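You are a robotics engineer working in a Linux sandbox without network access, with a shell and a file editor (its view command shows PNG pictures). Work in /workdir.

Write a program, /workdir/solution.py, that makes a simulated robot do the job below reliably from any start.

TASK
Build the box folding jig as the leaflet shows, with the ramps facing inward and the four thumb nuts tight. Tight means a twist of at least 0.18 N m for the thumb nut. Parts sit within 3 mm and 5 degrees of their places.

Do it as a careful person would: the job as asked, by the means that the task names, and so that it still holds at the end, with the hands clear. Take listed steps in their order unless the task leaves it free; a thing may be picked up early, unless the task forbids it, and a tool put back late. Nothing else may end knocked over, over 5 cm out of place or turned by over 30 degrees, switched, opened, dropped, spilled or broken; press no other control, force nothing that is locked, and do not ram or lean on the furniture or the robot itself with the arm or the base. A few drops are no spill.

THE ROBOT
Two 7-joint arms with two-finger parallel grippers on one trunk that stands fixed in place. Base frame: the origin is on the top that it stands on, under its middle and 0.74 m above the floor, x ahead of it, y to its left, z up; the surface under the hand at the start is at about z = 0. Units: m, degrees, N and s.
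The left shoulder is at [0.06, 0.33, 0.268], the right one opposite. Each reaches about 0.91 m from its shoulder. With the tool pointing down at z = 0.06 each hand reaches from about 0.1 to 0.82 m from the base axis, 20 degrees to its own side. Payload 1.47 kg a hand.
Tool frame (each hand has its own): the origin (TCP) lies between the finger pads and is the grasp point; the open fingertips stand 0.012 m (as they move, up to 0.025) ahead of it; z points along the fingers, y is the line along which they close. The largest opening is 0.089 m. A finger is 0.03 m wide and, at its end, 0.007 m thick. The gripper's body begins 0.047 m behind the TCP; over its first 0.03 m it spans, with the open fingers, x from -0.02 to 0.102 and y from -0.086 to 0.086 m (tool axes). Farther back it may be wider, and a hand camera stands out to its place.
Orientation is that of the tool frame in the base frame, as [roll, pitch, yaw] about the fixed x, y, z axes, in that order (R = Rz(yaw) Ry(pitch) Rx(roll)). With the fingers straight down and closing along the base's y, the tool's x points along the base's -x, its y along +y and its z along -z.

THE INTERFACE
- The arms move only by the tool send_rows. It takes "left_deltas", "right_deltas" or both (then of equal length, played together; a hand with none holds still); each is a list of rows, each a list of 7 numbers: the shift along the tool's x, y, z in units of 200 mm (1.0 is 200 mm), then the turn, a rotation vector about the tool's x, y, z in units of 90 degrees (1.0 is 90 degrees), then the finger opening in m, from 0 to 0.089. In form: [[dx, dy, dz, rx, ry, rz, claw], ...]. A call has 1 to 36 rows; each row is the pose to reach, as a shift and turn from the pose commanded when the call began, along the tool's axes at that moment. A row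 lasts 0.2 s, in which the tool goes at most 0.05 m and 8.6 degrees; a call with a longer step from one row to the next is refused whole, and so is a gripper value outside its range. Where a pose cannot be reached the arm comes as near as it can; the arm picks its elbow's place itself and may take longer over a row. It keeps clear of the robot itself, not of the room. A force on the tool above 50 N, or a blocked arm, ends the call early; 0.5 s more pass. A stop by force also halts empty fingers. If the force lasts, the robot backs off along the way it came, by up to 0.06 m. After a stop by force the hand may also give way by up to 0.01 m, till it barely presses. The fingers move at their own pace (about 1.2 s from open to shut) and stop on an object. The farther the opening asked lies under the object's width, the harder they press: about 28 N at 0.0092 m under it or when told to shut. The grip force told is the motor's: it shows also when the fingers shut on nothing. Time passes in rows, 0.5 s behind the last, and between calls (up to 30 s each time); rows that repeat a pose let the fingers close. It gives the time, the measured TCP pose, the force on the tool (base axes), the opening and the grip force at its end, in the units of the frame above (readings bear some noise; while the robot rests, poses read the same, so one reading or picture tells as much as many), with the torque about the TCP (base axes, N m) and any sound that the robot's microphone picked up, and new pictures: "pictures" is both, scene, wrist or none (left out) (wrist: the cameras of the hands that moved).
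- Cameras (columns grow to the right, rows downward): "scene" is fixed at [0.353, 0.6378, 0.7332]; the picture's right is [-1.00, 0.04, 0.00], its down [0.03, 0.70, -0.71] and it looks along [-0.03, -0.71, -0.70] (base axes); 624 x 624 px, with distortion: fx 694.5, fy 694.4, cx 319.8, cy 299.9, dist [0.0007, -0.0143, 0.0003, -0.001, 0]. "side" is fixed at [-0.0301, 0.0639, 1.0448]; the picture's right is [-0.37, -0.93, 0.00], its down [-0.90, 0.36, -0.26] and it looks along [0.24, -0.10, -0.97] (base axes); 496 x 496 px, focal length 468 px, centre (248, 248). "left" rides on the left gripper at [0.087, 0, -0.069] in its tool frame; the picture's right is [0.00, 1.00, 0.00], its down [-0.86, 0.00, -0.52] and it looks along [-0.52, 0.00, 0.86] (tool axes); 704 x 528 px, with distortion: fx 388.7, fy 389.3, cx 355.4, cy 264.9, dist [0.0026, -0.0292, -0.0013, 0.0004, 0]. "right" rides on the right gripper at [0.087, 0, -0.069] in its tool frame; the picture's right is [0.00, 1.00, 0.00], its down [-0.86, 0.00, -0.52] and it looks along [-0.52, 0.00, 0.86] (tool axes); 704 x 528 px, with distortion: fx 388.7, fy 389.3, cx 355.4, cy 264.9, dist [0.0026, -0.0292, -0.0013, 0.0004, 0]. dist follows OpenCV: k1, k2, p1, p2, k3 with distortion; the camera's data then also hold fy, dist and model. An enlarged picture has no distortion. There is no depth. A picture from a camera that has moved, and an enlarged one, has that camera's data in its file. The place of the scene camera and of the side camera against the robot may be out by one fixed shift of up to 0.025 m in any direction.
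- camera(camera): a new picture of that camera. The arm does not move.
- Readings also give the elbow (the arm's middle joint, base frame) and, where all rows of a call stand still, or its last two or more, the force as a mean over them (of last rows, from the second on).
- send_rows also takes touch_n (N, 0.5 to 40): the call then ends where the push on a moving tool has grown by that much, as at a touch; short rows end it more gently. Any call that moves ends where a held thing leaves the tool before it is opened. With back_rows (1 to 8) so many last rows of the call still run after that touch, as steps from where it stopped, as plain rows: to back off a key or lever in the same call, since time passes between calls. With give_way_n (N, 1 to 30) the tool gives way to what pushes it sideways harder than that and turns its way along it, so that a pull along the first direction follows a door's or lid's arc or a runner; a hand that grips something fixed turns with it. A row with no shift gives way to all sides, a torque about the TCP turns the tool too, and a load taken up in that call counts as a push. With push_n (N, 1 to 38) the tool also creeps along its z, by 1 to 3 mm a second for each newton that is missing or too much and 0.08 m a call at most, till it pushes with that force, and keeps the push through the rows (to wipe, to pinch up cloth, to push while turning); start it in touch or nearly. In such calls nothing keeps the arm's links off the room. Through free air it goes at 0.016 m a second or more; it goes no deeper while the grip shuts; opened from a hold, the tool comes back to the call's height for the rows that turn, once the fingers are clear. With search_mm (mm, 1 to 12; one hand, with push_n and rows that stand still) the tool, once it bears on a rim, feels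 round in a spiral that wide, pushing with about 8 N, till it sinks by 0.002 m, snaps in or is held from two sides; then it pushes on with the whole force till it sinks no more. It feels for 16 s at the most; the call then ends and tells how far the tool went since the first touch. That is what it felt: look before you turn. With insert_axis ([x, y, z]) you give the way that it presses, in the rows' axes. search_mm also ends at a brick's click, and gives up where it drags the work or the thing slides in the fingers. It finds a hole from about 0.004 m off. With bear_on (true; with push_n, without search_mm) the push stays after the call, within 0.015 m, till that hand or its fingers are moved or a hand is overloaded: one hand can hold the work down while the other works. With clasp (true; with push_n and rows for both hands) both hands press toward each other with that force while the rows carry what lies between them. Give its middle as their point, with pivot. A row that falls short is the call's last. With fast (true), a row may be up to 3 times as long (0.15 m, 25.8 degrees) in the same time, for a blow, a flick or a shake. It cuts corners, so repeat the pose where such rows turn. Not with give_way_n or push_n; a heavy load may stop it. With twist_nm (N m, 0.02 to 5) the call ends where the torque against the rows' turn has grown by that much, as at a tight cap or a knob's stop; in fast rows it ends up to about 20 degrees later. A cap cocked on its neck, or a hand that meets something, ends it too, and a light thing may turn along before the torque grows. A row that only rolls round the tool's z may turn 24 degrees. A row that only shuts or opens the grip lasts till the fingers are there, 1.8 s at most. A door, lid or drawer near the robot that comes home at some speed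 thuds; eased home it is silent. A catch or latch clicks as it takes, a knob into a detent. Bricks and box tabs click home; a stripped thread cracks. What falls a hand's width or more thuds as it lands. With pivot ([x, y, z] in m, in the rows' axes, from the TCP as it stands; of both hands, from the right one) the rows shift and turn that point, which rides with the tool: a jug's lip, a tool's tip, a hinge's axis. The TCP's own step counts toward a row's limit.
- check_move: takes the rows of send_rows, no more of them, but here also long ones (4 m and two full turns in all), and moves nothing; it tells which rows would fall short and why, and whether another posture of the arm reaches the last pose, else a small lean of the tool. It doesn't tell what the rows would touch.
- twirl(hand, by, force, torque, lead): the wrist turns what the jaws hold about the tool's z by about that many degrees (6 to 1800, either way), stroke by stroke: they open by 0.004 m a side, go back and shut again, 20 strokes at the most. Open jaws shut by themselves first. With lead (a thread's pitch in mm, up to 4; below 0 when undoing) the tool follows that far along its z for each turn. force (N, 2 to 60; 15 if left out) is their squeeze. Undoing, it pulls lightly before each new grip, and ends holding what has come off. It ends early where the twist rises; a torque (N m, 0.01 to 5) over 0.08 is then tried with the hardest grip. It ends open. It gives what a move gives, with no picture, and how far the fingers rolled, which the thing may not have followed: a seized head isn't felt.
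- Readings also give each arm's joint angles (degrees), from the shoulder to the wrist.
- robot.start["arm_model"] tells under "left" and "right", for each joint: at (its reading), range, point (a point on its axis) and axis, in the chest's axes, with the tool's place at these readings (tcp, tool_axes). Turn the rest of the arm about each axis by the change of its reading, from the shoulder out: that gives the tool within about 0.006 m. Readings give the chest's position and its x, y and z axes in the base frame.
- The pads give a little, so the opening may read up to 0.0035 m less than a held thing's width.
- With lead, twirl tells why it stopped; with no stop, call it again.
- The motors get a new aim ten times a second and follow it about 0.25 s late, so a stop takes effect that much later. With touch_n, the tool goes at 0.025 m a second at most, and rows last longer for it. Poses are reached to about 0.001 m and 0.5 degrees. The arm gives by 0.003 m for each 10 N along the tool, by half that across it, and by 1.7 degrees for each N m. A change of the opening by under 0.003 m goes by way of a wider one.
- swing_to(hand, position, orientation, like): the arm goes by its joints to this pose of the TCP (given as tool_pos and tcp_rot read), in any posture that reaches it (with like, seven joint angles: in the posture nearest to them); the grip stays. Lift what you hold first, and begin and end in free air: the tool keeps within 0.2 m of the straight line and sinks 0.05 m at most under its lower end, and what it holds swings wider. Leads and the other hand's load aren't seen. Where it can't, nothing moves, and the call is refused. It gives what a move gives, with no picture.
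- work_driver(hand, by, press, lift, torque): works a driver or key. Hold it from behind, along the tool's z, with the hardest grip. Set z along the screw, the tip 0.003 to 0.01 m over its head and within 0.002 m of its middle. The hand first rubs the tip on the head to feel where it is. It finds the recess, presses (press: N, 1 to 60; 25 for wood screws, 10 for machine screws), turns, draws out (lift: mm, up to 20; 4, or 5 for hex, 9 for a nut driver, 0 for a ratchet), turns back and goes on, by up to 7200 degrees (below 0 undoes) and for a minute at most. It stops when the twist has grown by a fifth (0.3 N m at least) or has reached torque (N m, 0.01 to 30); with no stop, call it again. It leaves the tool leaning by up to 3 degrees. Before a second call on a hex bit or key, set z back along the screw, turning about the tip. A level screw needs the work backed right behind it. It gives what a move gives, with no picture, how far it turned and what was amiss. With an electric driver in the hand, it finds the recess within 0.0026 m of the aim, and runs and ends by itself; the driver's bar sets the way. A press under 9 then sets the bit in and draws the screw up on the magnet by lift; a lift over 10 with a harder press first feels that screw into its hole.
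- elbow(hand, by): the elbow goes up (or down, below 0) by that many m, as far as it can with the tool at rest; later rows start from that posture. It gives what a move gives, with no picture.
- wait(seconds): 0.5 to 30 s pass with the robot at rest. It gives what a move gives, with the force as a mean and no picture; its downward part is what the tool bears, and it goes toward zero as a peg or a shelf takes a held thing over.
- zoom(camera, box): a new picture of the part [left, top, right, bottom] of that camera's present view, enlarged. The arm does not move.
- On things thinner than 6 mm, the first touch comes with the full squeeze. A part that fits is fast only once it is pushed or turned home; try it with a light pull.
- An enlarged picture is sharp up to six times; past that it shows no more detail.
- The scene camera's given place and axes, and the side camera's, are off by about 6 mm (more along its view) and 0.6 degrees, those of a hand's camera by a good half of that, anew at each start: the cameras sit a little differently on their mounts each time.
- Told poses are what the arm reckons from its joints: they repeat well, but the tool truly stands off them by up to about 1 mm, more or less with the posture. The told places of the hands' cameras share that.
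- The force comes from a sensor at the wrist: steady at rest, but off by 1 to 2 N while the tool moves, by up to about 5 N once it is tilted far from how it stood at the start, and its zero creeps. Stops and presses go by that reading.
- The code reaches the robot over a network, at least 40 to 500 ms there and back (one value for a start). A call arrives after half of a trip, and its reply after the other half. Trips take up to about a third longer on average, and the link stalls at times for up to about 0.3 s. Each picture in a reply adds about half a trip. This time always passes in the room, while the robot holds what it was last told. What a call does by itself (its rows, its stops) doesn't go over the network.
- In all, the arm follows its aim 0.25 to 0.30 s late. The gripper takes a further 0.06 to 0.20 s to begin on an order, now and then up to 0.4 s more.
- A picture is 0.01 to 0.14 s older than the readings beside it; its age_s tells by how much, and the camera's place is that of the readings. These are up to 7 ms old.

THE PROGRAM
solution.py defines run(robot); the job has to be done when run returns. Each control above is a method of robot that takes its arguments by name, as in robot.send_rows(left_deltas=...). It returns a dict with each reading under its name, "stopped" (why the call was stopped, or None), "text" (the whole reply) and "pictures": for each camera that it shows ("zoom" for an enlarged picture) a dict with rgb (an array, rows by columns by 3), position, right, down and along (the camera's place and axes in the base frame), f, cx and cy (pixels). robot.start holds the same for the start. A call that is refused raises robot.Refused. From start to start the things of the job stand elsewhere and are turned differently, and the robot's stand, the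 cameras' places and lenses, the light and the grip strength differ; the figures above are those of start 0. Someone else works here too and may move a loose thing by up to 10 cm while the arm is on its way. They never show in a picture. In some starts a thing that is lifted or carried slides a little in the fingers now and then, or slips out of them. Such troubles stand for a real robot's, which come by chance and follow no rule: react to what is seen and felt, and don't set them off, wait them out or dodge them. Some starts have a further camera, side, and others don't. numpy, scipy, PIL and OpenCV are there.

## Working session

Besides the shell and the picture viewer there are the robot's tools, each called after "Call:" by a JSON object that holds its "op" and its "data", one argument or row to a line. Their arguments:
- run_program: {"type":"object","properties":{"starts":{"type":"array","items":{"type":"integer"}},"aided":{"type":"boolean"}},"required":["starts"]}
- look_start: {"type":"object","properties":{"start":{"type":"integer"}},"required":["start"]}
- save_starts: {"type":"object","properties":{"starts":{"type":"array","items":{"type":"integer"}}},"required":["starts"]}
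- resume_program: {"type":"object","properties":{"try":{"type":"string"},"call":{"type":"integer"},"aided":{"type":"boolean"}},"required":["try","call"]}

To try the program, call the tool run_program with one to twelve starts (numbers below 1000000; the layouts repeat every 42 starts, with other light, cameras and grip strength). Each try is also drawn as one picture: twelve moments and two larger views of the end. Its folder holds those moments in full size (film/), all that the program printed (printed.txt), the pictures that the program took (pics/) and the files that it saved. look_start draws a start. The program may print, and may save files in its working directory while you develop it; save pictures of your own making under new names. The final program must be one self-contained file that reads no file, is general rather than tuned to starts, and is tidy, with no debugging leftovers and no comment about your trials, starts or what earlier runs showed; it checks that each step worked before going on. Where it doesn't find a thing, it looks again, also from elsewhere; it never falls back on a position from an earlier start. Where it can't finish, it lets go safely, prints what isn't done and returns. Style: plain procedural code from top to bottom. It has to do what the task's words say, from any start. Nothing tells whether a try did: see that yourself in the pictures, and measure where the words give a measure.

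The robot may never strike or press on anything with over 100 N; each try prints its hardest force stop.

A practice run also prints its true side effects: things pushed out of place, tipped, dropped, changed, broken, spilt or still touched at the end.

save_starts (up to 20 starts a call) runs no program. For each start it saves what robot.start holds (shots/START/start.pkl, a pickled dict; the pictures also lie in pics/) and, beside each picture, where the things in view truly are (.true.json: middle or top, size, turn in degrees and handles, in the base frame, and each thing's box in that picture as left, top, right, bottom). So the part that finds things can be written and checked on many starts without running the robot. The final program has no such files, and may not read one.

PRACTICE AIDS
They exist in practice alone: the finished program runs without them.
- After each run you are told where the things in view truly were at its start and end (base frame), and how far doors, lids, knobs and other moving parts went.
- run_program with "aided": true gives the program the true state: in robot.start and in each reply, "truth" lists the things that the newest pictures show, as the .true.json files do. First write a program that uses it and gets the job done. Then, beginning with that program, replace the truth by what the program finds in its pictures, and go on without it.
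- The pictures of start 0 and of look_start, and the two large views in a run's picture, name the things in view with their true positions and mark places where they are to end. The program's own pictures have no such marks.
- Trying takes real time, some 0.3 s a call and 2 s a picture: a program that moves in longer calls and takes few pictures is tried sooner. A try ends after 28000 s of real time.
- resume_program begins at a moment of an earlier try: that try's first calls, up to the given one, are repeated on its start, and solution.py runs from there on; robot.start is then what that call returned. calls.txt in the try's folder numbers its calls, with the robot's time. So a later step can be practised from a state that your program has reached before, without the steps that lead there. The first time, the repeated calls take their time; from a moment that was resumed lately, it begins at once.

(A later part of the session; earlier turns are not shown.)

View /tmp/m.png

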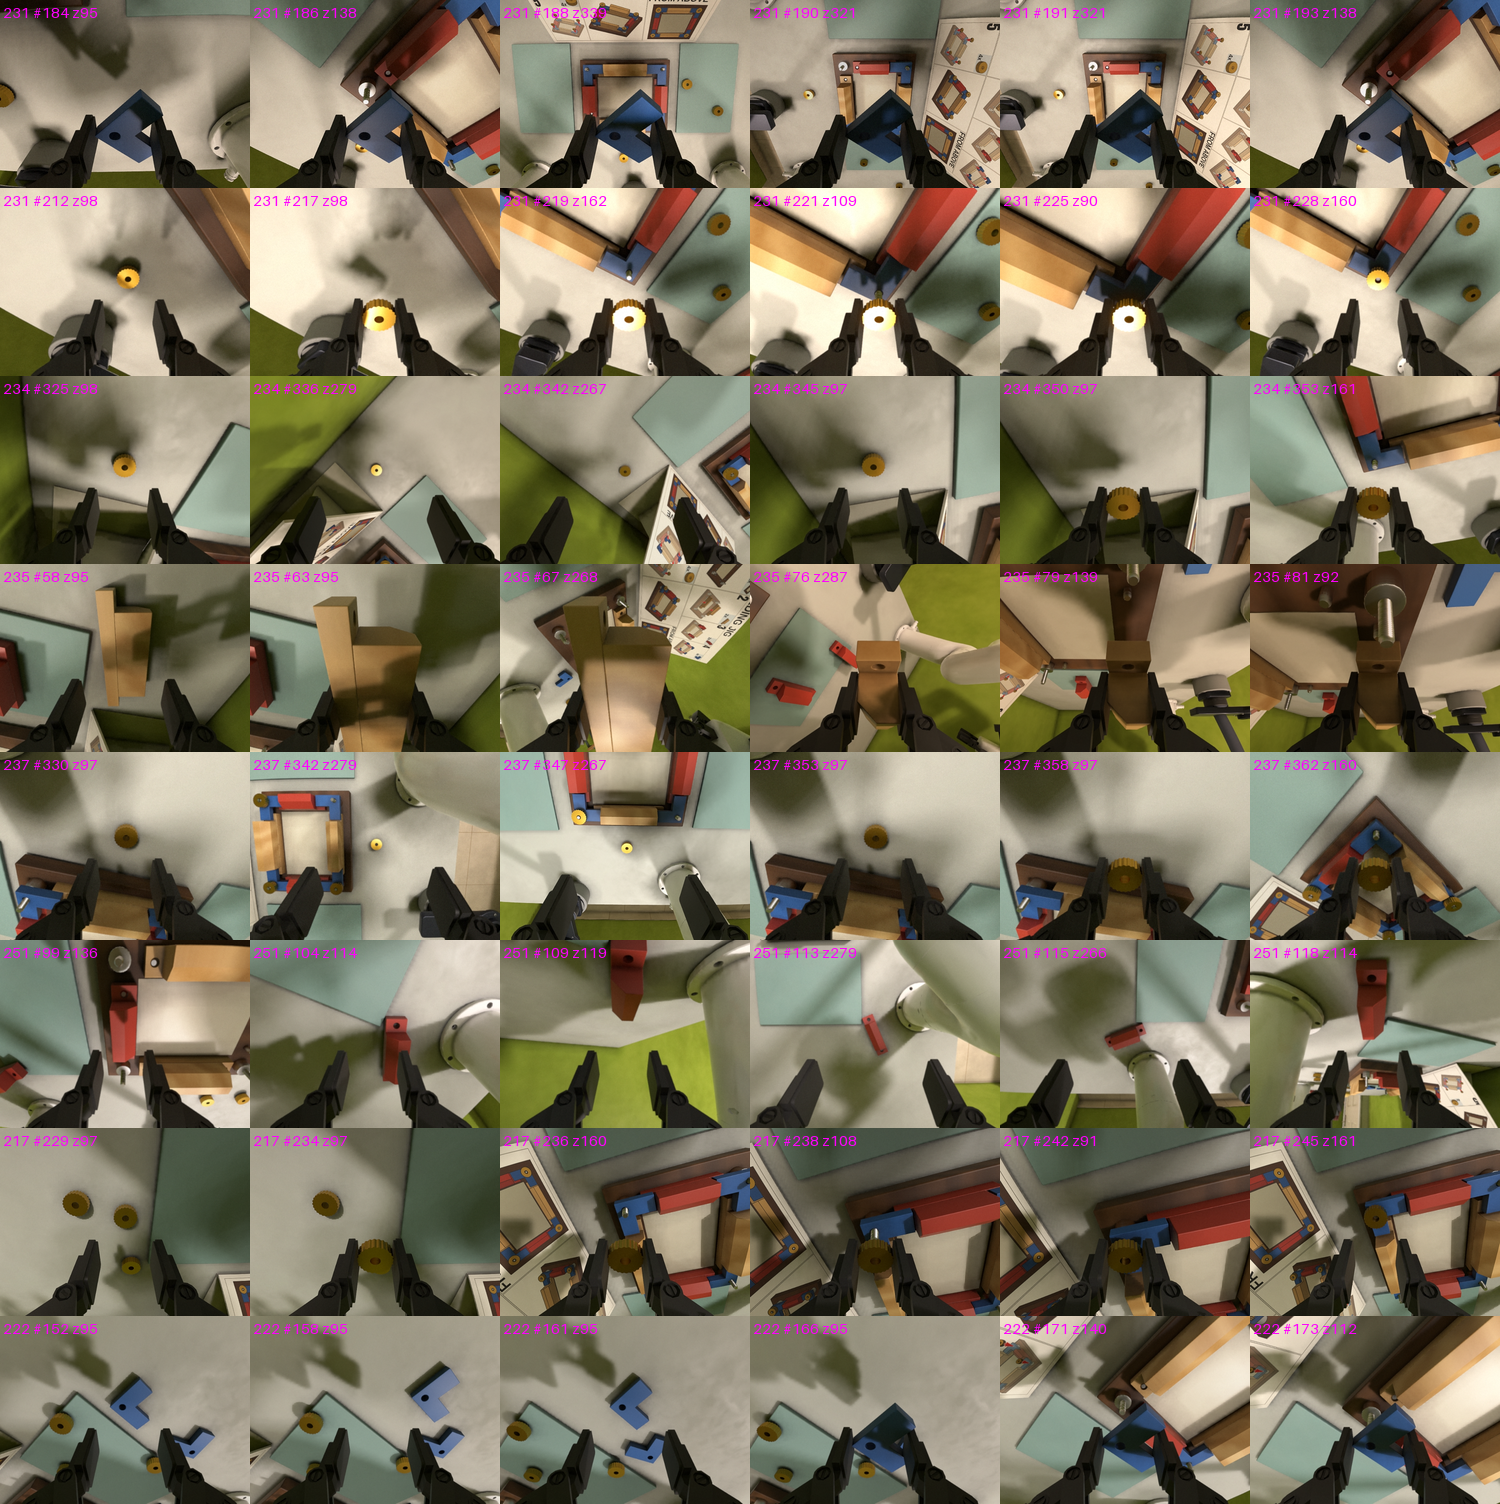

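Call:
{"op": "run_program", "data": {
  "starts": [210,212,213,216,218,219,221,223,225,229,232,233]
}}

```text
start 210: the program ran to its end; ended at 1364 s after 368 calls; force stops 0; side effects: none; picture: runs/041_start210/film.png
truly, at the start (base frame, m): jig base middle [0.348, -0.07, 0.036], turned -90.0 degrees; long fence middle [0.511, 0.264, 0.034], turned -137.0 degrees; short fence middle [0.135, -0.031, 0.022], turned 88.0 degrees; long fence middle [0.135, 0.174, 0.026], turned -74.0 degrees; short fence middle [0.358, 0.134, 0.03], turned -173.0 degrees; corner clamp middle [0.501, -0.486, 0.006], turned -32.0 degrees; corner clamp middle [0.357, -0.288, 0.014], turned 130.0 degrees; corner clamp middle [0.164, -0.29, 0.006], turned 60.0 degrees; corner clamp middle [0.288, -0.515, 0.006], turned 42.0 degrees; thumb nut middle [0.43, -0.346, 0.015], turned -4.0 degrees; thumb nut middle [0.667, -0.326, 0.007], turned -111.0 degrees; thumb nut middle [0.097, -0.211, 0.007], turned 123.0 degrees; thumb nut middle [0.574, -0.355, 0.007], turned 44.0 degrees; jig leaflet middle [0.628, -0.046, 0.133], turned -91.0 degrees; clamp board middle [0.368, -0.325, 0.004], turned -90.0 degrees; fence board middle [0.368, 0.185, 0.004], turned -90.0 degrees
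truly, at the end (base frame, m): jig base middle [0.348, -0.07, 0.036], turned -90.0 degrees; long fence middle [0.27, -0.07, 0.054], turned 90.0 degrees; short fence middle [0.347, 0.027, 0.05], turned 0.0 degrees; long fence middle [0.426, -0.07, 0.054], turned -90.0 degrees; short fence middle [0.348, -0.168, 0.05], turned -180.0 degrees; corner clamp middle [0.282, 0.016, 0.05], turned 90.0 degrees; corner clamp middle [0.282, -0.156, 0.05], turned -180.0 degrees; corner clamp middle [0.415, -0.156, 0.05], turned -90.0 degrees; corner clamp middle [0.414, 0.016, 0.05], turned 0.0 degrees; thumb nut middle [0.429, -0.171, 0.063], turned 28.0 degrees; thumb nut middle [0.429, 0.031, 0.063], turned -106.0 degrees; thumb nut middle [0.267, -0.171, 0.063], turned 76.0 degrees; thumb nut middle [0.267, 0.031, 0.063], turned 99.0 degrees; clamp board middle [0.368, -0.325, 0.004], turned -90.0 degrees
The jig is built and its four thumb nuts are tight.

start 212: the program ran to its end; ended at 1404 s after 345 calls; force stops 0; side effects: none; picture: runs/041_start212/film.png
truly, at the start (base frame, m): jig base middle [0.348, -0.27, 0.036], turned -90.0 degrees; long fence middle [0.47, -0.015, 0.034], turned -90.0 degrees; short fence middle [0.143, -0.023, 0.022], turned 112.0 degrees; long fence middle [0.37, 0.056, 0.034], turned -85.0 degrees; short fence middle [0.269, 0.045, 0.03], turned 96.0 degrees; corner clamp middle [0.451, -0.567, 0.014], turned 141.0 degrees; corner clamp middle [0.403, -0.463, 0.014], turned -56.0 degrees; corner clamp middle [0.127, -0.541, 0.006], turned -57.0 degrees; corner clamp middle [0.161, -0.18, 0.006], turned 134.0 degrees; thumb nut middle [0.622, -0.551, 0.007], turned -158.0 degrees; thumb nut middle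 [0.557, -0.521, 0.007], turned 140.0 degrees; thumb nut middle [0.344, -0.716, 0.007], turned 72.0 degrees; thumb nut middle [0.265, -0.685, 0.007], turned -29.0 degrees; fence board middle [0.368, -0.015, 0.004], turned -90.0 degrees; jig leaflet middle [0.615, -0.257, 0.133], turned -91.0 degrees; clamp board middle [0.368, -0.525, 0.004], turned -90.0 degrees
truly, at the end (base frame, m): jig base middle [0.347, -0.27, 0.036], turned -90.0 degrees; long fence middle [0.426, -0.269, 0.054], turned -90.0 degrees; short fence middle [0.348, -0.368, 0.05], turned -180.0 degrees; long fence middle [0.269, -0.27, 0.054], turned 90.0 degrees; short fence middle [0.347, -0.172, 0.05], turned 0.0 degrees; corner clamp middle [0.414, -0.356, 0.05], turned -90.0 degrees; corner clamp middle [0.414, -0.184, 0.05], turned 0.0 degrees; corner clamp middle [0.282, -0.183, 0.05], turned 90.0 degrees; corner clamp middle [0.282, -0.356, 0.05], turned -180.0 degrees; thumb nut middle [0.266, -0.169, 0.063], turned 141.0 degrees; thumb nut middle [0.428, -0.371, 0.063], turned 171.0 degrees; thumb nut middle [0.428, -0.169, 0.063], turned 130.0 degrees; thumb nut middle [0.266, -0.371, 0.063], turned -90.0 degrees; clamp board middle [0.368, -0.525, 0.004], turned -90.0 degrees
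The jig is built and its four thumb nuts are tight.

start 213: the program ran to its end; ended at 1391 s after 402 calls; force stops 0; side effects: none; picture: runs/041_start213/film.png
truly, at the start (base frame, m): jig base middle [0.33, 0.007, 0.036], turned -6.0 degrees; long fence middle [0.595, 0.357, 0.026], turned -126.0 degrees; short fence middle [0.4, 0.264, 0.03], turned -90.0 degrees; long fence middle [0.332, 0.265, 0.034], turned -90.0 degrees; short fence middle [0.237, 0.279, 0.03], turned -19.0 degrees; corner clamp middle [0.311, -0.194, 0.014], turned 71.0 degrees; corner clamp middle [0.674, -0.245, 0.006], turned 140.0 degrees; corner clamp middle [0.443, -0.224, 0.014], turned -15.0 degrees; corner clamp middle [0.389, -0.373, 0.006], turned 157.0 degrees; thumb nut middle [0.585, -0.251, 0.007], turned 70.0 degrees; thumb nut middle [0.311, -0.389, 0.007], turned 179.0 degrees; thumb nut middle [0.256, -0.371, 0.007], turned 41.0 degrees; thumb nut middle [0.238, -0.233, 0.015], turned 165.0 degrees; clamp board middle [0.368, -0.225, 0.004], turned -90.0 degrees; jig leaflet middle [0.634, 0.039, 0.133], turned -90.0 degrees; fence board middle [0.366, 0.265, 0.004], turned -90.0 degrees
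truly, at the end (base frame, m): jig base middle [0.33, 0.007, 0.036], turned -6.0 degrees; long fence middle [0.339, 0.084, 0.054], turned -6.0 degrees; short fence middle [0.232, 0.017, 0.05], turned 84.0 degrees; long fence middle [0.322, -0.071, 0.054], turned 174.0 degrees; short fence middle [0.428, -0.003, 0.05], turned -96.0 degrees; corner clamp middle [0.252, 0.082, 0.05], turned 84.0 degrees; corner clamp middle [0.41, -0.067, 0.05], turned -97.0 degrees; corner clamp middle [0.423, 0.064, 0.05], turned -6.0 degrees; corner clamp middle [0.237, -0.049, 0.05], turned 174.0 degrees; thumb nut middle [0.422, -0.084, 0.063], turned 96.0 degrees; thumb nut middle [0.221, -0.063, 0.063], turned -128.0 degrees; thumb nut middle [0.238, 0.098, 0.063], turned -157.0 degrees; thumb nut middle [0.439, 0.077, 0.063], turned -157.0 degrees; yellow t-shirt middle [0.3, -0.693, 0.011], its own corners (two of the hem, then the upper outer ends) [[0.328, -0.803, 0.013], [0.253, -0.802, 0.007], [0.234, -0.723, 0.009], [0.364, -0.722, 0.011]], the middle of its top edge [0.305, -0.804, 0.009], 28% lying open; red t-shirt middle [0.09, -0.693, 0.011], its own corners (two of the hem, then the upper outer ends) [[0.118, -0.803, 0.013], [0.043, -0.802, 0.007], [0.024, -0.723, 0.009], [0.154, -0.722, 0.011]], the middle of its top edge [0.095, -0.805, 0.009], 29% lying open
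The jig is built and its four thumb nuts are tight.

start 216: the program ran to its end; ended at 1371 s after 360 calls; force stops 0; side effects: none; picture: runs/041_start216/film.png
truly, at the start (base frame, m): jig base middle [0.348, 0.03, 0.036], turned -90.0 degrees; long fence middle [0.552, 0.384, 0.03], turned 46.0 degrees; short fence middle [0.237, 0.242, 0.03], turned -82.0 degrees; long fence middle [0.411, 0.37, 0.034], turned 65.0 degrees; short fence middle [0.194, 0.379, 0.028], turned -55.0 degrees; corner clamp middle [0.292, -0.325, 0.012], turned 115.0 degrees; corner clamp middle [0.602, -0.269, 0.006], turned -113.0 degrees; corner clamp middle [0.509, -0.382, 0.006], turned -162.0 degrees; corner clamp middle [0.244, -0.21, 0.014], turned 28.0 degrees; thumb nut middle [0.373, -0.209, 0.015], turned 155.0 degrees; thumb nut middle [0.441, -0.274, 0.015], turned -136.0 degrees; thumb nut middle [0.152, -0.097, 0.007], turned 123.0 degrees; thumb nut middle [0.225, -0.325, 0.01], turned 176.0 degrees; jig leaflet middle [0.614, 0.025, 0.133], turned -91.0 degrees; clamp board middle [0.368, -0.225, 0.004], turned -90.0 degrees; fence board middle [0.356, 0.302, 0.004], turned -88.0 degrees
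truly, at the end (base frame, m): jig base middle [0.348, 0.03, 0.036], turned -90.0 degrees; long fence middle [0.426, 0.03, 0.054], turned -90.0 degrees; short fence middle [0.348, -0.068, 0.05], turned -180.0 degrees; long fence middle [0.27, 0.03, 0.054], turned 90.0 degrees; short fence middle [0.348, 0.128, 0.05], turned 0.0 degrees; corner clamp middle [0.282, 0.116, 0.05], turned 90.0 degrees; corner clamp middle [0.415, -0.056, 0.05], turned -90.0 degrees; corner clamp middle [0.283, -0.056, 0.05], turned -180.0 degrees; corner clamp middle [0.414, 0.116, 0.05], turned 0.0 degrees; thumb nut middle [0.267, 0.131, 0.063], turned 151.0 degrees; thumb nut middle [0.429, -0.071, 0.063], turned -135.0 degrees; thumb nut middle [0.429, 0.131, 0.063], turned 150.0 degrees; thumb nut middle [0.267, -0.071, 0.063], turned 180.0 degrees; yellow t-shirt middle [0.3, -0.693, 0.011], its own corners (two of the hem, then the upper outer ends) [[0.328, -0.803, 0.013], [0.253, -0.802, 0.007], [0.234, -0.723, 0.009], [0.364, -0.722, 0.011]], the middle of its top edge [0.305, -0.804, 0.009], 28% lying open; fence board middle [0.356, 0.302, 0.004], turned -88.0 degrees; red t-shirt middle [0.09, -0.693, 0.011], its own corners (two of the hem, then the upper outer ends) [[0.118, -0.803, 0.013], [0.043, -0.802, 0.007], [0.024, -0.723, 0.009], [0.154, -0.722, 0.011]], the middle of its top edge [0.095, -0.805, 0.009], 29% lying open
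The jig is built and its four thumb nuts are tight.

start 218: the program ran to its end; ended at 1383 s after 347 calls; force stops 0; side effects: none; picture: runs/041_start218/film.png
truly, at the start (base frame, m): jig base middle [0.348, -0.12, 0.036], turned -90.0 degrees; long fence middle [0.507, 0.186, 0.034], turned 76.0 degrees; short fence middle [0.267, 0.221, 0.03], turned -20.0 degrees; long fence middle [0.132, -0.167, 0.026], turned -87.0 degrees; short fence middle [0.261, 0.09, 0.03], turned 125.0 degrees; corner clamp middle [0.444, -0.559, 0.006], turned -37.0 degrees; corner clamp middle [0.313, -0.415, 0.014], turned -41.0 degrees; corner clamp middle [0.649, -0.429, 0.006], turned 138.0 degrees; corner clamp middle [0.307, -0.313, 0.014], turned -36.0 degrees; thumb nut middle [0.466, -0.293, 0.015], turned -10.0 degrees; thumb nut middle [0.474, -0.442, 0.015], turned -64.0 degrees; thumb nut middle [0.192, -0.266, 0.007], turned -24.0 degrees; thumb nut middle [0.335, -0.519, 0.007], turned 173.0 degrees; clamp board middle [0.368, -0.375, 0.004], turned -90.0 degrees; jig leaflet middle [0.617, -0.127, 0.133], turned -89.0 degrees; fence board middle [0.368, 0.135, 0.004], turned -90.0 degrees
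truly, at the end (base frame, m): jig base middle [0.348, -0.12, 0.036], turned -90.0 degrees; long fence middle [0.27, -0.121, 0.054], turned 90.0 degrees; short fence middle [0.347, -0.022, 0.05], turned 0.0 degrees; long fence middle [0.426, -0.121, 0.054], turned -90.0 degrees; short fence middle [0.348, -0.218, 0.05], turned 179.0 degrees; corner clamp middle [0.414, -0.034, 0.05], turned 0.0 degrees; corner clamp middle [0.282, -0.033, 0.05], turned 90.0 degrees; corner clamp middle [0.414, -0.206, 0.05], turned -91.0 degrees; corner clamp middle [0.282, -0.207, 0.05], turned -180.0 degrees; thumb nut middle [0.267, -0.019, 0.063], turned 63.0 degrees; thumb nut middle [0.428, -0.222, 0.063], turned -46.0 degrees; thumb nut middle [0.266, -0.221, 0.063], turned -72.0 degrees; thumb nut middle [0.429, -0.02, 0.063], turned -129.0 degrees; clamp board middle [0.368, -0.375, 0.004], turned -90.0 degrees
The jig is built and its four thumb nuts are tight.

start 219: the program ran to its end; ended at 1438 s after 354 calls; force stops 0; side effects: none; picture: runs/041_start219/film.png
truly, at the start (base frame, m): jig base middle [0.312, 0.031, 0.036], turned -164.0 degrees; long fence middle [0.454, 0.297, 0.034], turned -92.0 degrees; short fence middle [0.386, 0.3, 0.03], turned -92.0 degrees; long fence middle [0.318, 0.302, 0.034], turned -92.0 degrees; short fence middle [0.19, 0.298, 0.028], turned 46.0 degrees; corner clamp middle [0.51, -0.236, 0.014], turned -23.0 degrees; corner clamp middle [0.435, -0.389, 0.006], turned 154.0 degrees; corner clamp middle [0.338, -0.178, 0.014], turned 177.0 degrees; corner clamp middle [0.344, -0.265, 0.014], turned -163.0 degrees; thumb nut middle [0.435, -0.208, 0.015], turned 57.0 degrees; thumb nut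 middle [0.463, -0.156, 0.015], turned -87.0 degrees; thumb nut middle [0.266, -0.322, 0.011], turned -150.0 degrees; thumb nut middle [0.127, -0.175, 0.007], turned -94.0 degrees; jig leaflet middle [0.612, 0.029, 0.133], turned -89.0 degrees; clamp board middle [0.368, -0.225, 0.004], turned -90.0 degrees; fence board middle [0.352, 0.301, 0.004], turned -92.0 degrees
truly, at the end (base frame, m): jig base middle [0.312, 0.031, 0.036], turned -164.0 degrees; long fence middle [0.29, 0.106, 0.054], turned 16.0 degrees; short fence middle [0.406, 0.059, 0.05], turned -74.0 degrees; long fence middle [0.334, -0.044, 0.054], turned -164.0 degrees; short fence middle [0.219, 0.003, 0.05], turned 106.0 degrees; corner clamp middle [0.212, 0.071, 0.05], turned 106.0 degrees; corner clamp middle [0.248, -0.056, 0.05], turned -164.0 degrees; corner clamp middle [0.376, 0.119, 0.05], turned 17.0 degrees; corner clamp middle [0.414, -0.008, 0.05], turned -74.0 degrees; thumb nut middle [0.238, -0.075, 0.063], turned 72.0 degrees; thumb nut middle [0.386, 0.137, 0.063], turned -98.0 degrees; thumb nut middle [0.432, -0.018, 0.063], turned -133.0 degrees; thumb nut middle [0.192, 0.08, 0.063], turned -169.0 degrees; yellow t-shirt middle [0.3, -0.693, 0.011], its own corners (two of the hem, then the upper outer ends) [[0.328, -0.803, 0.013], [0.253, -0.802, 0.007], [0.234, -0.723, 0.009], [0.364, -0.722, 0.011]], the middle of its top edge [0.305, -0.804, 0.009], 28% lying open; fence board middle [0.352, 0.301, 0.004], turned -92.0 degrees; red t-shirt middle [0.09, -0.693, 0.011], its own corners (two of the hem, then the upper outer ends) [[0.118, -0.803, 0.013], [0.043, -0.802, 0.007], [0.024, -0.723, 0.009], [0.154, -0.722, 0.011]], the middle of its top edge [0.095, -0.805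, 0.009], 29% lying open
The jig is built and its four thumb nuts are tight.

start 221: the program ran to its end; ended at 1430 s after 398 calls; force stops 0; side effects: none; picture: runs/041_start221/film.png
truly, at the start (base frame, m): jig base middle [0.348, -0.27, 0.036], turned -90.0 degrees; long fence middle [0.494, 0.039, 0.033], turned 15.0 degrees; short fence middle [0.151, -0.184, 0.022], turned -110.0 degrees; long fence middle [0.313, 0.078, 0.034], turned -82.0 degrees; short fence middle [0.158, -0.012, 0.026], turned -134.0 degrees; corner clamp middle [0.418, -0.697, 0.006], turned 85.0 degrees; corner clamp middle [0.181, -0.362, 0.006], turned -109.0 degrees; corner clamp middle [0.24, -0.626, 0.012], turned -26.0 degrees; corner clamp middle [0.117, -0.498, 0.006], turned 65.0 degrees; thumb nut middle [0.565, -0.523, 0.007], turned -126.0 degrees; thumb nut middle [0.3, -0.544, 0.015], turned -133.0 degrees; thumb nut middle [0.391, -0.493, 0.015], turned -11.0 degrees; thumb nut middle [0.577, -0.595, 0.007], turned -106.0 degrees; fence board middle [0.339, -0.009, 0.004], turned -95.0 degrees; jig leaflet middle [0.608, -0.27, 0.133], turned -90.0 degrees; red t-shirt middle [0.09, -0.993, 0.011], its own corners (two of the hem, then the upper outer ends) [[0.118, -1.103, 0.013], [0.043, -1.102, 0.007], [0.024, -1.023, 0.009], [0.154, -1.022, 0.011]], the middle of its top edge [0.095, -1.105, 0.009], 29% lying open
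truly, at the end (base frame, m): jig base middle [0.348, -0.27, 0.036], turned -90.0 degrees; long fence middle [0.27, -0.27, 0.054], turned 90.0 degrees; short fence middle [0.348, -0.172, 0.05], turned 0.0 degrees; long fence middle [0.426, -0.27, 0.054], turned -90.0 degrees; short fence middle [0.348, -0.368, 0.05], turned -180.0 degrees; corner clamp middle [0.282, -0.184, 0.05], turned 90.0 degrees; corner clamp middle [0.282, -0.355, 0.05], turned -180.0 degrees; corner clamp middle [0.415, -0.184, 0.05], turned 0.0 degrees; corner clamp middle [0.414, -0.356, 0.05], turned -90.0 degrees; thumb nut middle [0.429, -0.371, 0.063], turned -81.0 degrees; thumb nut middle [0.429, -0.169, 0.063], turned -87.0 degrees; thumb nut middle [0.267, -0.169, 0.063], turned 76.0 degrees; thumb nut middle [0.267, -0.371, 0.063], turned -18.0 degrees; clamp board middle [0.368, -0.525, 0.004], turned -90.0 degrees
The jig is built and its four thumb nuts are tight.

start 223: the program ran to its end; ended at 1688 s after 447 calls; force stops 0; side effects: none; picture: runs/041_start223/film.png
truly, at the start (base frame, m): jig base middle [0.298, -0.22, 0.036], turned -90.0 degrees; long fence middle [0.47, 0.118, 0.033], turned -31.0 degrees; short fence middle [0.208, 0.139, 0.029], turned 111.0 degrees; long fence middle [0.328, -0.003, 0.034], turned 2.0 degrees; short fence middle [0.097, -0.027, 0.022], turned 68.0 degrees; corner clamp middle [0.472, -0.555, 0.011], turned 3.0 degrees; corner clamp middle [0.352, -0.431, 0.014], turned -90.0 degrees; corner clamp middle [0.209, -0.542, 0.014], turned 135.0 degrees; corner clamp middle [0.532, -0.457, 0.006], turned 177.0 degrees; thumb nut middle [0.284, -0.485, 0.015], turned -84.0 degrees; thumb nut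 middle [0.297, -0.544, 0.015], turned 89.0 degrees; thumb nut middle [0.435, -0.477, 0.015], turned -72.0 degrees; thumb nut middle [0.315, -0.631, 0.007], turned 113.0 degrees; jig leaflet middle [0.579, -0.195, 0.133], turned -90.0 degrees; fence board middle [0.318, 0.035, 0.004], turned -90.0 degrees; red t-shirt middle [0.04, -0.943, 0.011], its own corners (two of the hem, then the upper outer ends) [[0.068, -1.053, 0.013], [-0.008, -1.052, 0.007], [-0.026, -0.973, 0.009], [0.103, -0.972, 0.011]], the middle of its top edge [0.045, -1.055, 0.009], 29% lying open
truly, at the end (base frame, m): jig base middle [0.298, -0.22, 0.036], turned -90.0 degrees; long fence middle [0.376, -0.22, 0.054], turned -90.0 degrees; short fence middle [0.298, -0.122, 0.05], turned 0.0 degrees; long fence middle [0.219, -0.22, 0.054], turned 90.0 degrees; short fence middle [0.298, -0.318, 0.05], turned 180.0 degrees; corner clamp middle [0.232, -0.306, 0.05], turned -180.0 degrees; corner clamp middle [0.364, -0.134, 0.05], turned 0.0 degrees; corner clamp middle [0.232, -0.133, 0.05], turned 90.0 degrees; corner clamp middle [0.364, -0.306, 0.05], turned -90.0 degrees; thumb nut middle [0.379, -0.119, 0.063], turned -31.0 degrees; thumb nut middle [0.217, -0.119, 0.063], turned 114.0 degrees; thumb nut middle [0.378, -0.321, 0.063], turned -43.0 degrees; thumb nut middle [0.216, -0.321, 0.063], turned -173.0 degrees; clamp board middle [0.318, -0.475, 0.004], turned -90.0 degrees
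The jig is built and its four thumb nuts are tight.

start 225: the program ran to its end; ended at 1608 s after 378 calls; force stops 0; side effects: none; picture: runs/041_start225/film.png
truly, at the start (base frame, m): jig base middle [0.312, -0.238, 0.036], turned -89.0 degrees; long fence middle [0.45, 0.042, 0.034], turned -93.0 degrees; short fence middle [0.382, 0.045, 0.03], turned -93.0 degrees; long fence middle [0.314, 0.048, 0.034], turned -93.0 degrees; short fence middle [0.163, -0.013, 0.027], turned 145.0 degrees; corner clamp middle [0.445, -0.541, 0.014], turned 150.0 degrees; corner clamp middle [0.347, -0.469, 0.014], turned -6.0 degrees; corner clamp middle [0.223, -0.637, 0.006], turned -9.0 degrees; corner clamp middle [0.252, -0.504, 0.014], turned -106.0 degrees; thumb nut middle [0.469, -0.339, 0.007], turned -12.0 degrees; thumb nut middle [0.546, -0.562, 0.007], turned 21.0 degrees; thumb nut middle [0.33, -0.667, 0.007], turned 67.0 degrees; thumb nut middle [0.446, -0.429, 0.015], turned 1.0 degrees; fence board middle [0.348, 0.046, 0.004], turned -93.0 degrees; jig leaflet middle [0.622, -0.231, 0.133], turned -91.0 degrees; red t-shirt middle [0.09, -0.943, 0.011], its own corners (two of the hem, then the upper outer ends) [[0.118, -1.053, 0.013], [0.042, -1.052, 0.007], [0.024, -0.973, 0.009], [0.153, -0.972, 0.011]], the middle of its top edge [0.095, -1.055, 0.009], 29% lying open
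truly, at the end (base frame, m): jig base middle [0.312, -0.238, 0.036], turned -89.0 degrees; long fence middle [0.39, -0.238, 0.054], turned -89.0 degrees; short fence middle [0.313, -0.337, 0.05], turned -179.0 degrees; long fence middle [0.234, -0.239, 0.054], turned 91.0 degrees; short fence middle [0.311, -0.141, 0.05], turned 1.0 degrees; corner clamp middle [0.378, -0.151, 0.05], turned 1.0 degrees; corner clamp middle [0.247, -0.325, 0.05], turned -179.0 degrees; corner clamp middle [0.379, -0.324, 0.05], turned -91.0 degrees; corner clamp middle [0.245, -0.152, 0.05], turned 90.0 degrees; thumb nut middle [0.232, -0.34, 0.063], turned -86.0 degrees; thumb nut middle [0.392, -0.136, 0.063], turned 65.0 degrees; thumb nut middle [0.394, -0.338, 0.063], turned 94.0 degrees; thumb nut middle [0.23, -0.138, 0.063], turned -15.0 degrees; clamp board middle [0.368, -0.475, 0.004], turned -90.0 degrees
The jig is built and its four thumb nuts are tight.

start 229: the program ran to its end; ended at 1719 s after 419 calls; force stops 0; side effects: none; picture: runs/041_start229/film.png
truly, at the start (base frame, m): jig base middle [0.327, -0.133, 0.036], turned -1.0 degrees; long fence middle [0.535, 0.104, 0.031], turned -7.0 degrees; short fence middle [0.379, 0.108, 0.03], turned -92.0 degrees; long fence middle [0.311, 0.11, 0.034], turned -92.0 degrees; short fence middle [0.115, 0.078, 0.022], turned 30.0 degrees; corner clamp middle [0.555, -0.504, 0.006], turned -101.0 degrees; corner clamp middle [0.33, -0.557, 0.006], turned 27.0 degrees; corner clamp middle [0.288, -0.301, 0.006], turned -162.0 degrees; corner clamp middle [0.156, -0.511, 0.006], turned -116.0 degrees; thumb nut middle [0.458, -0.344, 0.015], turned 9.0 degrees; thumb nut middle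 [0.531, -0.571, 0.007], turned -97.0 degrees; thumb nut middle [0.162, -0.288, 0.007], turned 60.0 degrees; thumb nut middle [0.436, -0.282, 0.007], turned -92.0 degrees; jig leaflet middle [0.608, -0.17, 0.133], turned -90.0 degrees; clamp board middle [0.368, -0.425, 0.004], turned -90.0 degrees; fence board middle [0.345, 0.109, 0.004], turned -92.0 degrees
truly, at the end (base frame, m): jig base middle [0.328, -0.135, 0.036], turned 0.0 degrees; long fence middle [0.328, -0.057, 0.054], turned 0.0 degrees; short fence middle [0.427, -0.134, 0.05], turned -89.0 degrees; long fence middle [0.329, -0.213, 0.054], turned -179.0 degrees; short fence middle [0.23, -0.135, 0.05], turned 90.0 degrees; corner clamp middle [0.415, -0.069, 0.05], turned 0.0 degrees; corner clamp middle [0.415, -0.2, 0.05], turned -90.0 degrees; corner clamp middle [0.243, -0.202, 0.05], turned -180.0 degrees; corner clamp middle [0.242, -0.069, 0.05], turned 90.0 degrees; thumb nut middle [0.429, -0.054, 0.063], turned 68.0 degrees; thumb nut middle [0.228, -0.216, 0.063], turned -115.0 degrees; thumb nut middle [0.227, -0.054, 0.063], turned 67.0 degrees; thumb nut middle [0.43, -0.216, 0.063], turned -92.0 degrees; clamp board middle [0.368, -0.425, 0.004], turned -90.0 degrees
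The jig is built and its four thumb nuts are tight.

start 232: the program ran to its end; ended at 1305 s after 348 calls; force stops 0; side effects: none; picture: runs/041_start232/film.png
truly, at the start (base frame, m): jig base middle [0.348, 0.13, 0.036], turned -90.0 degrees; long fence middle [0.466, 0.39, 0.034], turned -91.0 degrees; short fence middle [0.399, 0.458, 0.03], turned -91.0 degrees; long fence middle [0.33, 0.394, 0.034], turned -91.0 degrees; short fence middle [0.235, 0.371, 0.03], turned -136.0 degrees; corner clamp middle [0.64, -0.123, 0.006], turned -170.0 degrees; corner clamp middle [0.217, -0.064, 0.012], turned -19.0 degrees; corner clamp middle [0.521, -0.284, 0.006], turned 161.0 degrees; corner clamp middle [0.319, -0.279, 0.006], turned 45.0 degrees; thumb nut middle [0.203, 0.0, 0.007], turned -90.0 degrees; thumb nut middle [0.145, -0.184, 0.007], turned -108.0 degrees; thumb nut middle [0.494, -0.162, 0.015], turned -11.0 degrees; thumb nut middle [0.234, -0.203, 0.015], turned 45.0 degrees; fence board middle [0.364, 0.393, 0.004], turned -91.0 degrees; jig leaflet middle [0.621, 0.141, 0.133], turned -93.0 degrees; clamp board middle [0.368, -0.125, 0.004], turned -90.0 degrees
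truly, at the end (base frame, m): jig base middle [0.348, 0.13, 0.036], turned -90.0 degrees; long fence middle [0.27, 0.13, 0.054], turned 90.0 degrees; short fence middle [0.348, 0.228, 0.05], turned 0.0 degrees; long fence middle [0.426, 0.13, 0.054], turned -90.0 degrees; short fence middle [0.348, 0.032, 0.05], turned 180.0 degrees; corner clamp middle [0.282, 0.217, 0.05], turned 90.0 degrees; corner clamp middle [0.414, 0.217, 0.05], turned 0.0 degrees; corner clamp middle [0.414, 0.044, 0.05], turned -90.0 degrees; corner clamp middle [0.281, 0.044, 0.05], turned -180.0 degrees; thumb nut middle [0.267, 0.029, 0.063], turned -107.0 degrees; thumb nut middle [0.266, 0.231, 0.063], turned -167.0 degrees; thumb nut middle [0.428, 0.231, 0.063], turned 5.0 degrees; thumb nut middle [0.429, 0.029, 0.063], turned 59.0 degrees; yellow t-shirt middle [0.3, -0.593, 0.011], its own corners (two of the hem, then the upper outer ends) [[0.328, -0.703, 0.013], [0.253, -0.702, 0.007], [0.234, -0.623, 0.009], [0.364, -0.622, 0.011]], the middle of its top edge [0.305, -0.704, 0.009], 28% lying open; fence board middle [0.364, 0.393, 0.004], turned -91.0 degrees; red t-shirt middle [0.09, -0.593, 0.011], its own corners (two of the hem, then the upper outer ends) [[0.118, -0.703, 0.013], [0.043, -0.702, 0.007], [0.024, -0.623, 0.009], [0.154, -0.622, 0.011]], the middle of its top edge [0.095, -0.705, 0.009], 29% lying open
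The jig is built and its four thumb nuts are tight.

start 233: the program ran to its end; ended at 1703 s after 406 calls; force stops 0; side effects: none; picture: runs/041_start233/film.png
truly, at the start (base frame, m): jig base middle [0.274, -0.141, 0.036], turned -3.0 degrees; long fence middle [0.533, 0.195, 0.026], turned -50.0 degrees; short fence middle [0.402, 0.085, 0.03], turned -90.0 degrees; long fence middle [0.138, 0.075, 0.026], turned -124.0 degrees; short fence middle [0.312, 0.128, 0.03], turned -32.0 degrees; corner clamp middle [0.529, -0.466, 0.011], turned -128.0 degrees; corner clamp middle [0.402, -0.381, 0.014], turned -90.0 degrees; corner clamp middle [0.172, -0.396, 0.006], turned 23.0 degrees; corner clamp middle [0.275, -0.471, 0.014], turned 131.0 degrees; thumb nut middle [0.452, -0.477, 0.015], turned 74.0 degrees; thumb nut middle [0.551, -0.544, 0.007], turned -149.0 degrees; thumb nut middle [0.174, -0.317, 0.007], turned -16.0 degrees; thumb nut middle [0.451, -0.567, 0.007], turned 19.0 degrees; jig leaflet middle [0.617, -0.166, 0.133], turned -91.0 degrees; fence board middle [0.368, 0.085, 0.004], turned -90.0 degrees; clamp board middle [0.368, -0.425, 0.004], turned -90.0 degrees
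truly, at the end (base frame, m): jig base middle [0.273, -0.141, 0.036], turned -3.0 degrees; long fence middle [0.278, -0.064, 0.054], turned -3.0 degrees; short fence middle [0.372, -0.147, 0.05], turned -93.0 degrees; long fence middle [0.269, -0.22, 0.054], turned 177.0 degrees; short fence middle [0.176, -0.136, 0.05], turned 87.0 degrees; corner clamp middle [0.191, -0.07, 0.05], turned 87.0 degrees; corner clamp middle [0.363, -0.08, 0.05], turned -3.0 degrees; corner clamp middle [0.184, -0.202, 0.05], turned 177.0 degrees; corner clamp middle [0.356, -0.212, 0.05], turned -93.0 degrees; thumb nut middle [0.177, -0.055, 0.063], turned 143.0 degrees; thumb nut middle [0.168, -0.216, 0.063], turned -125.0 degrees; thumb nut middle [0.379, -0.066, 0.063], turned -80.0 degrees; thumb nut middle [0.37, -0.228, 0.063], turned 88.0 degrees; clamp board middle [0.368, -0.425, 0.004], turned -90.0 degrees
The jig is built and its four thumb nuts are tight.
```

```bash
cd /workdir && cat src/*.py | cmp - solution.py && echo same && wc solution.py && ls -d runs/04[01]_* && cat dev/trace.py | head -60 && cat dev/pics.py
```

```text
same
 1857 11920 93162 solution.py
runs/040_start211
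runs/040_start217
runs/040_start220
runs/040_start222
runs/040_start227
runs/040_start228
runs/040_start231
runs/040_start234
runs/040_start235
runs/040_start237
runs/040_start251
runs/040_start256
runs/041_start210
runs/041_start212
runs/041_start213
runs/041_start216
runs/041_start218
runs/041_start219
runs/041_start221
runs/041_start223
runs/041_start225
runs/041_start229
runs/041_start232
runs/041_start233
import sys; sys.path.insert(0,'dev')
from replay import *
def trace(run):
    calls=[l.split() for l in open(run+'/calls.txt')]; fs=iter(files(run)); out=[]; t0=0
    for c in calls:
        n,t,name=int(c[0]),float(c[1]),c[3]; T=None; f=None
        if name=='camera':
            f=next(fs); j=json.load(open(f[:-3]+'json')); C=S.frame(np.array(j['position'])*1000); C[:3,:3]=np.c_[j['right'],j['down'],j['along']]; T=C@S.inverse(M)
        out.append((n,t-t0,name,T,f)); t0=t
    return out
if __name__=='__main__':
  import re
  for run in sys.argv[1:]:
    tr=trace(run); s=''.join({'camera':'c','send_rows':'r','swing_to':'s','twirl':'t'}[x[2]] for x in tr)
    high=[x[0] for x in tr if x[3] is not None and x[3][2,3]>200]
    picks=[m.end() for m in re.finditer('(?<=[cs])r{3,5}(?=c)',s)]
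    print(run[5:],'high',[h for h in high if h>picks[0]-8],'picks',len(picks),picks,'twirls',s.count('t'))
import sys,glob,os
from PIL import Image,ImageDraw
# pics.py run first last cols width
run,a,b,cols,w=sys.argv[1],*map(int,sys.argv[2:6])
calls=[l.split() for l in open(run+'/calls.txt')]; cams=[int(c[0]) for c in calls if c[3]=='camera']
fs=sorted([f for f in glob.glob(run+'/pics/*.png') if not os.path.basename(f).startswith('000')],key=lambda f:int(os.path.basename(f).split('_')[0]))
assert len(fs)==len(cams),(len(fs),len(cams))
sel=[(c,f) for c,f in zip(cams,fs) if a<=c<=b]; h=w*3//4
W=Image.new('RGB',(cols*w,(len(sel)+cols-1)//cols*h))
for i,(c,f) in enumerate(sel):
    im=Image.open(f).convert('RGB').resize((w,h),Image.LANCZOS); ImageDraw.Draw(im).text((3,3),'%d %s'%(c,os.path.basename(f)),fill=(255,0,255),font_size=16); W.paste(im,(i%cols*w,i//cols*h))
W.save('/tmp/m.png')
```

```bash
cd /workdir && python3 dev/trace.py runs/040_* runs/041_* 2>&1 | cut -c1-700 | head -120
```

```text
040_start211 high [76, 78, 121, 123, 207, 213, 338, 344, 346, 348] picks 12 [43, 62, 88, 106, 130, 147, 169, 188, 220, 250, 280, 311] twirls 16
040_start217 high [74, 78, 120, 126, 221, 226, 355, 361, 363, 365] picks 14 [43, 60, 85, 106, 133, 153, 171, 195, 208, 233, 241, 265, 295, 328] twirls 16
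040_start220 high [76, 80, 122, 124, 231, 233, 425, 431, 433, 435] picks 13 [44, 63, 89, 106, 131, 153, 171, 191, 207, 241, 272, 305, 338] twirls 42
040_start222 high [71, 76, 123, 129, 230, 232, 361, 367, 369, 374] picks 13 [41, 58, 83, 106, 139, 157, 165, 186, 204, 239, 271, 301, 334] twirls 16
040_start227 high [71, 75, 127, 132, 234, 239, 431, 436, 438, 440] picks 13 [41, 58, 82, 111, 142, 166, 186, 210, 247, 278, 311, 348, 372] twirls 29
040_start228 high [75, 80, 131, 137, 247, 249, 384, 390, 392, 397] picks 17 [41, 50, 61, 87, 110, 144, 162, 184, 196, 219, 233, 258, 288, 299, 324, 333, 357] twirls 16
040_start231 high [75, 80, 119, 121, 188, 190, 191, 203, 209, 337, 343, 345, 350] picks 13 [44, 62, 87, 105, 128, 145, 163, 183, 216, 224, 248, 281, 311] twirls 16
040_start234 high [72, 76, 126, 128, 217, 223, 336, 342, 376, 381, 383, 385] picks 13 [42, 59, 84, 105, 135, 152, 170, 188, 204, 230, 261, 297, 349] twirls 16
040_start235 high [67, 76, 89, 91, 128, 130, 229, 234, 362, 364, 366, 368] picks 13 [43, 62, 98, 115, 137, 154, 172, 191, 205, 241, 271, 303, 335] twirls 16
040_start237 high [75, 79, 117, 121, 226, 231, 342, 347, 385, 389, 391, 393] picks 14 [44, 62, 86, 103, 128, 146, 169, 178, 196, 213, 238, 269, 300, 357] twirls 16
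040_start251 high [73, 78, 113, 115, 137, 139, 222, 224, 358, 364, 366, 371] picks 12 [41, 59, 86, 122, 150, 173, 191, 209, 231, 264, 294, 331] twirls 16
040_start256 high [75, 77, 117, 122, 229, 234, 432, 437, 439, 441] picks 13 [42, 62, 84, 104, 132, 155, 172, 191, 206, 241, 271, 302, 333] twirls 49
041_start210 high [79, 81, 119, 125, 214, 219, 360, 362, 364, 366] picks 14 [44, 63, 88, 105, 132, 152, 170, 187, 201, 226, 260, 295, 302, 334] twirls 16
041_start212 high [76, 81, 119, 121, 202, 204, 337, 339, 341, 343] picks 12 [43, 61, 88, 106, 128, 146, 163, 182, 212, 244, 277, 310] twirls 16
041_start213 high [79, 81, 130, 132, 210, 215, 297, 303, 350, 359, 387, 393, 395, 400] picks 13 [43, 61, 87, 97, 114, 140, 160, 178, 197, 222, 253, 310, 340] twirls 16
041_start216 high [75, 77, 122, 127, 209, 215, 345, 351, 353, 358] picks 12 [44, 62, 87, 107, 134, 156, 173, 195, 222, 254, 285, 318] twirls 16
041_start218 high [72, 76, 114, 118, 199, 205, 335, 341, 343, 345] picks 12 [40, 58, 83, 100, 125, 147, 165, 186, 212, 242, 273, 308] twirls 16
041_start219 high [71, 73, 116, 122, 204, 210, 339, 345, 347, 352] picks 12 [41, 58, 80, 97, 129, 148, 168, 188, 217, 250, 280, 313] twirls 16
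041_start221 high [78, 80, 138, 140, 255, 260, 388, 390, 392, 394] picks 14 [43, 61, 88, 95, 125, 147, 167, 190, 212, 232, 268, 299, 329, 361] twirls 16
041_start223 high [79, 84, 140, 145, 233, 238, 252, 254, 274, 283, 437, 442, 444, 446] picks 14 [46, 65, 91, 108, 122, 153, 171, 190, 209, 245, 261, 318, 348, 379] twirls 29
041_start225 high [70, 74, 118, 123, 204, 209, 367, 372, 374, 376] picks 12 [40, 57, 82, 103, 130, 147, 164, 182, 216, 246, 278, 310] twirls 29
041_start229 high [73, 77, 118, 122, 241, 243, 405, 411, 413, 415] picks 14 [41, 59, 85, 104, 131, 152, 176, 191, 212, 227, 256, 294, 324, 357] twirls 22
041_start232 high [75, 77, 114, 116, 211, 216, 341, 343, 345, 347] picks 13 [44, 61, 84, 101, 123, 143, 163, 181, 197, 223, 254, 284, 315] twirls 16
041_start233 high [72, 77, 117, 122, 227, 229, 393, 398, 400, 404] picks 14 [40, 58, 84, 102, 128, 135, 152, 170, 190, 204, 236, 267, 299, 332] twirls 29
```

```bash
cd /workdir && python3 dev/pics.py runs/041_start213 272 365 6 300 && cp /tmp/m.png /tmp/m213.png && python3 dev/pics.py runs/041_start223 228 322 6 300 && cp /tmp/m.png /tmp/m223.png && for r in runs/041_*; do echo "$r: $(cat $r/printed.txt | tr '\n' '|' | cut -c1-200)"; done
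```

```text
runs/041_start210: The jig is built and its four thumb nuts are tight.|
runs/041_start212: The jig is built and its four thumb nuts are tight.|
runs/041_start213: The jig is built and its four thumb nuts are tight.|
runs/041_start216: The jig is built and its four thumb nuts are tight.|
runs/041_start218: The jig is built and its four thumb nuts are tight.|
runs/041_start219: The jig is built and its four thumb nuts are tight.|
runs/041_start221: The jig is built and its four thumb nuts are tight.|
runs/041_start223: The jig is built and its four thumb nuts are tight.|
runs/041_start225: The jig is built and its four thumb nuts are tight.|
runs/041_start229: The jig is built and its four thumb nuts are tight.|
runs/041_start232: The jig is built and its four thumb nuts are tight.|
runs/041_start233: The jig is built and its four thumb nuts are tight.|
```

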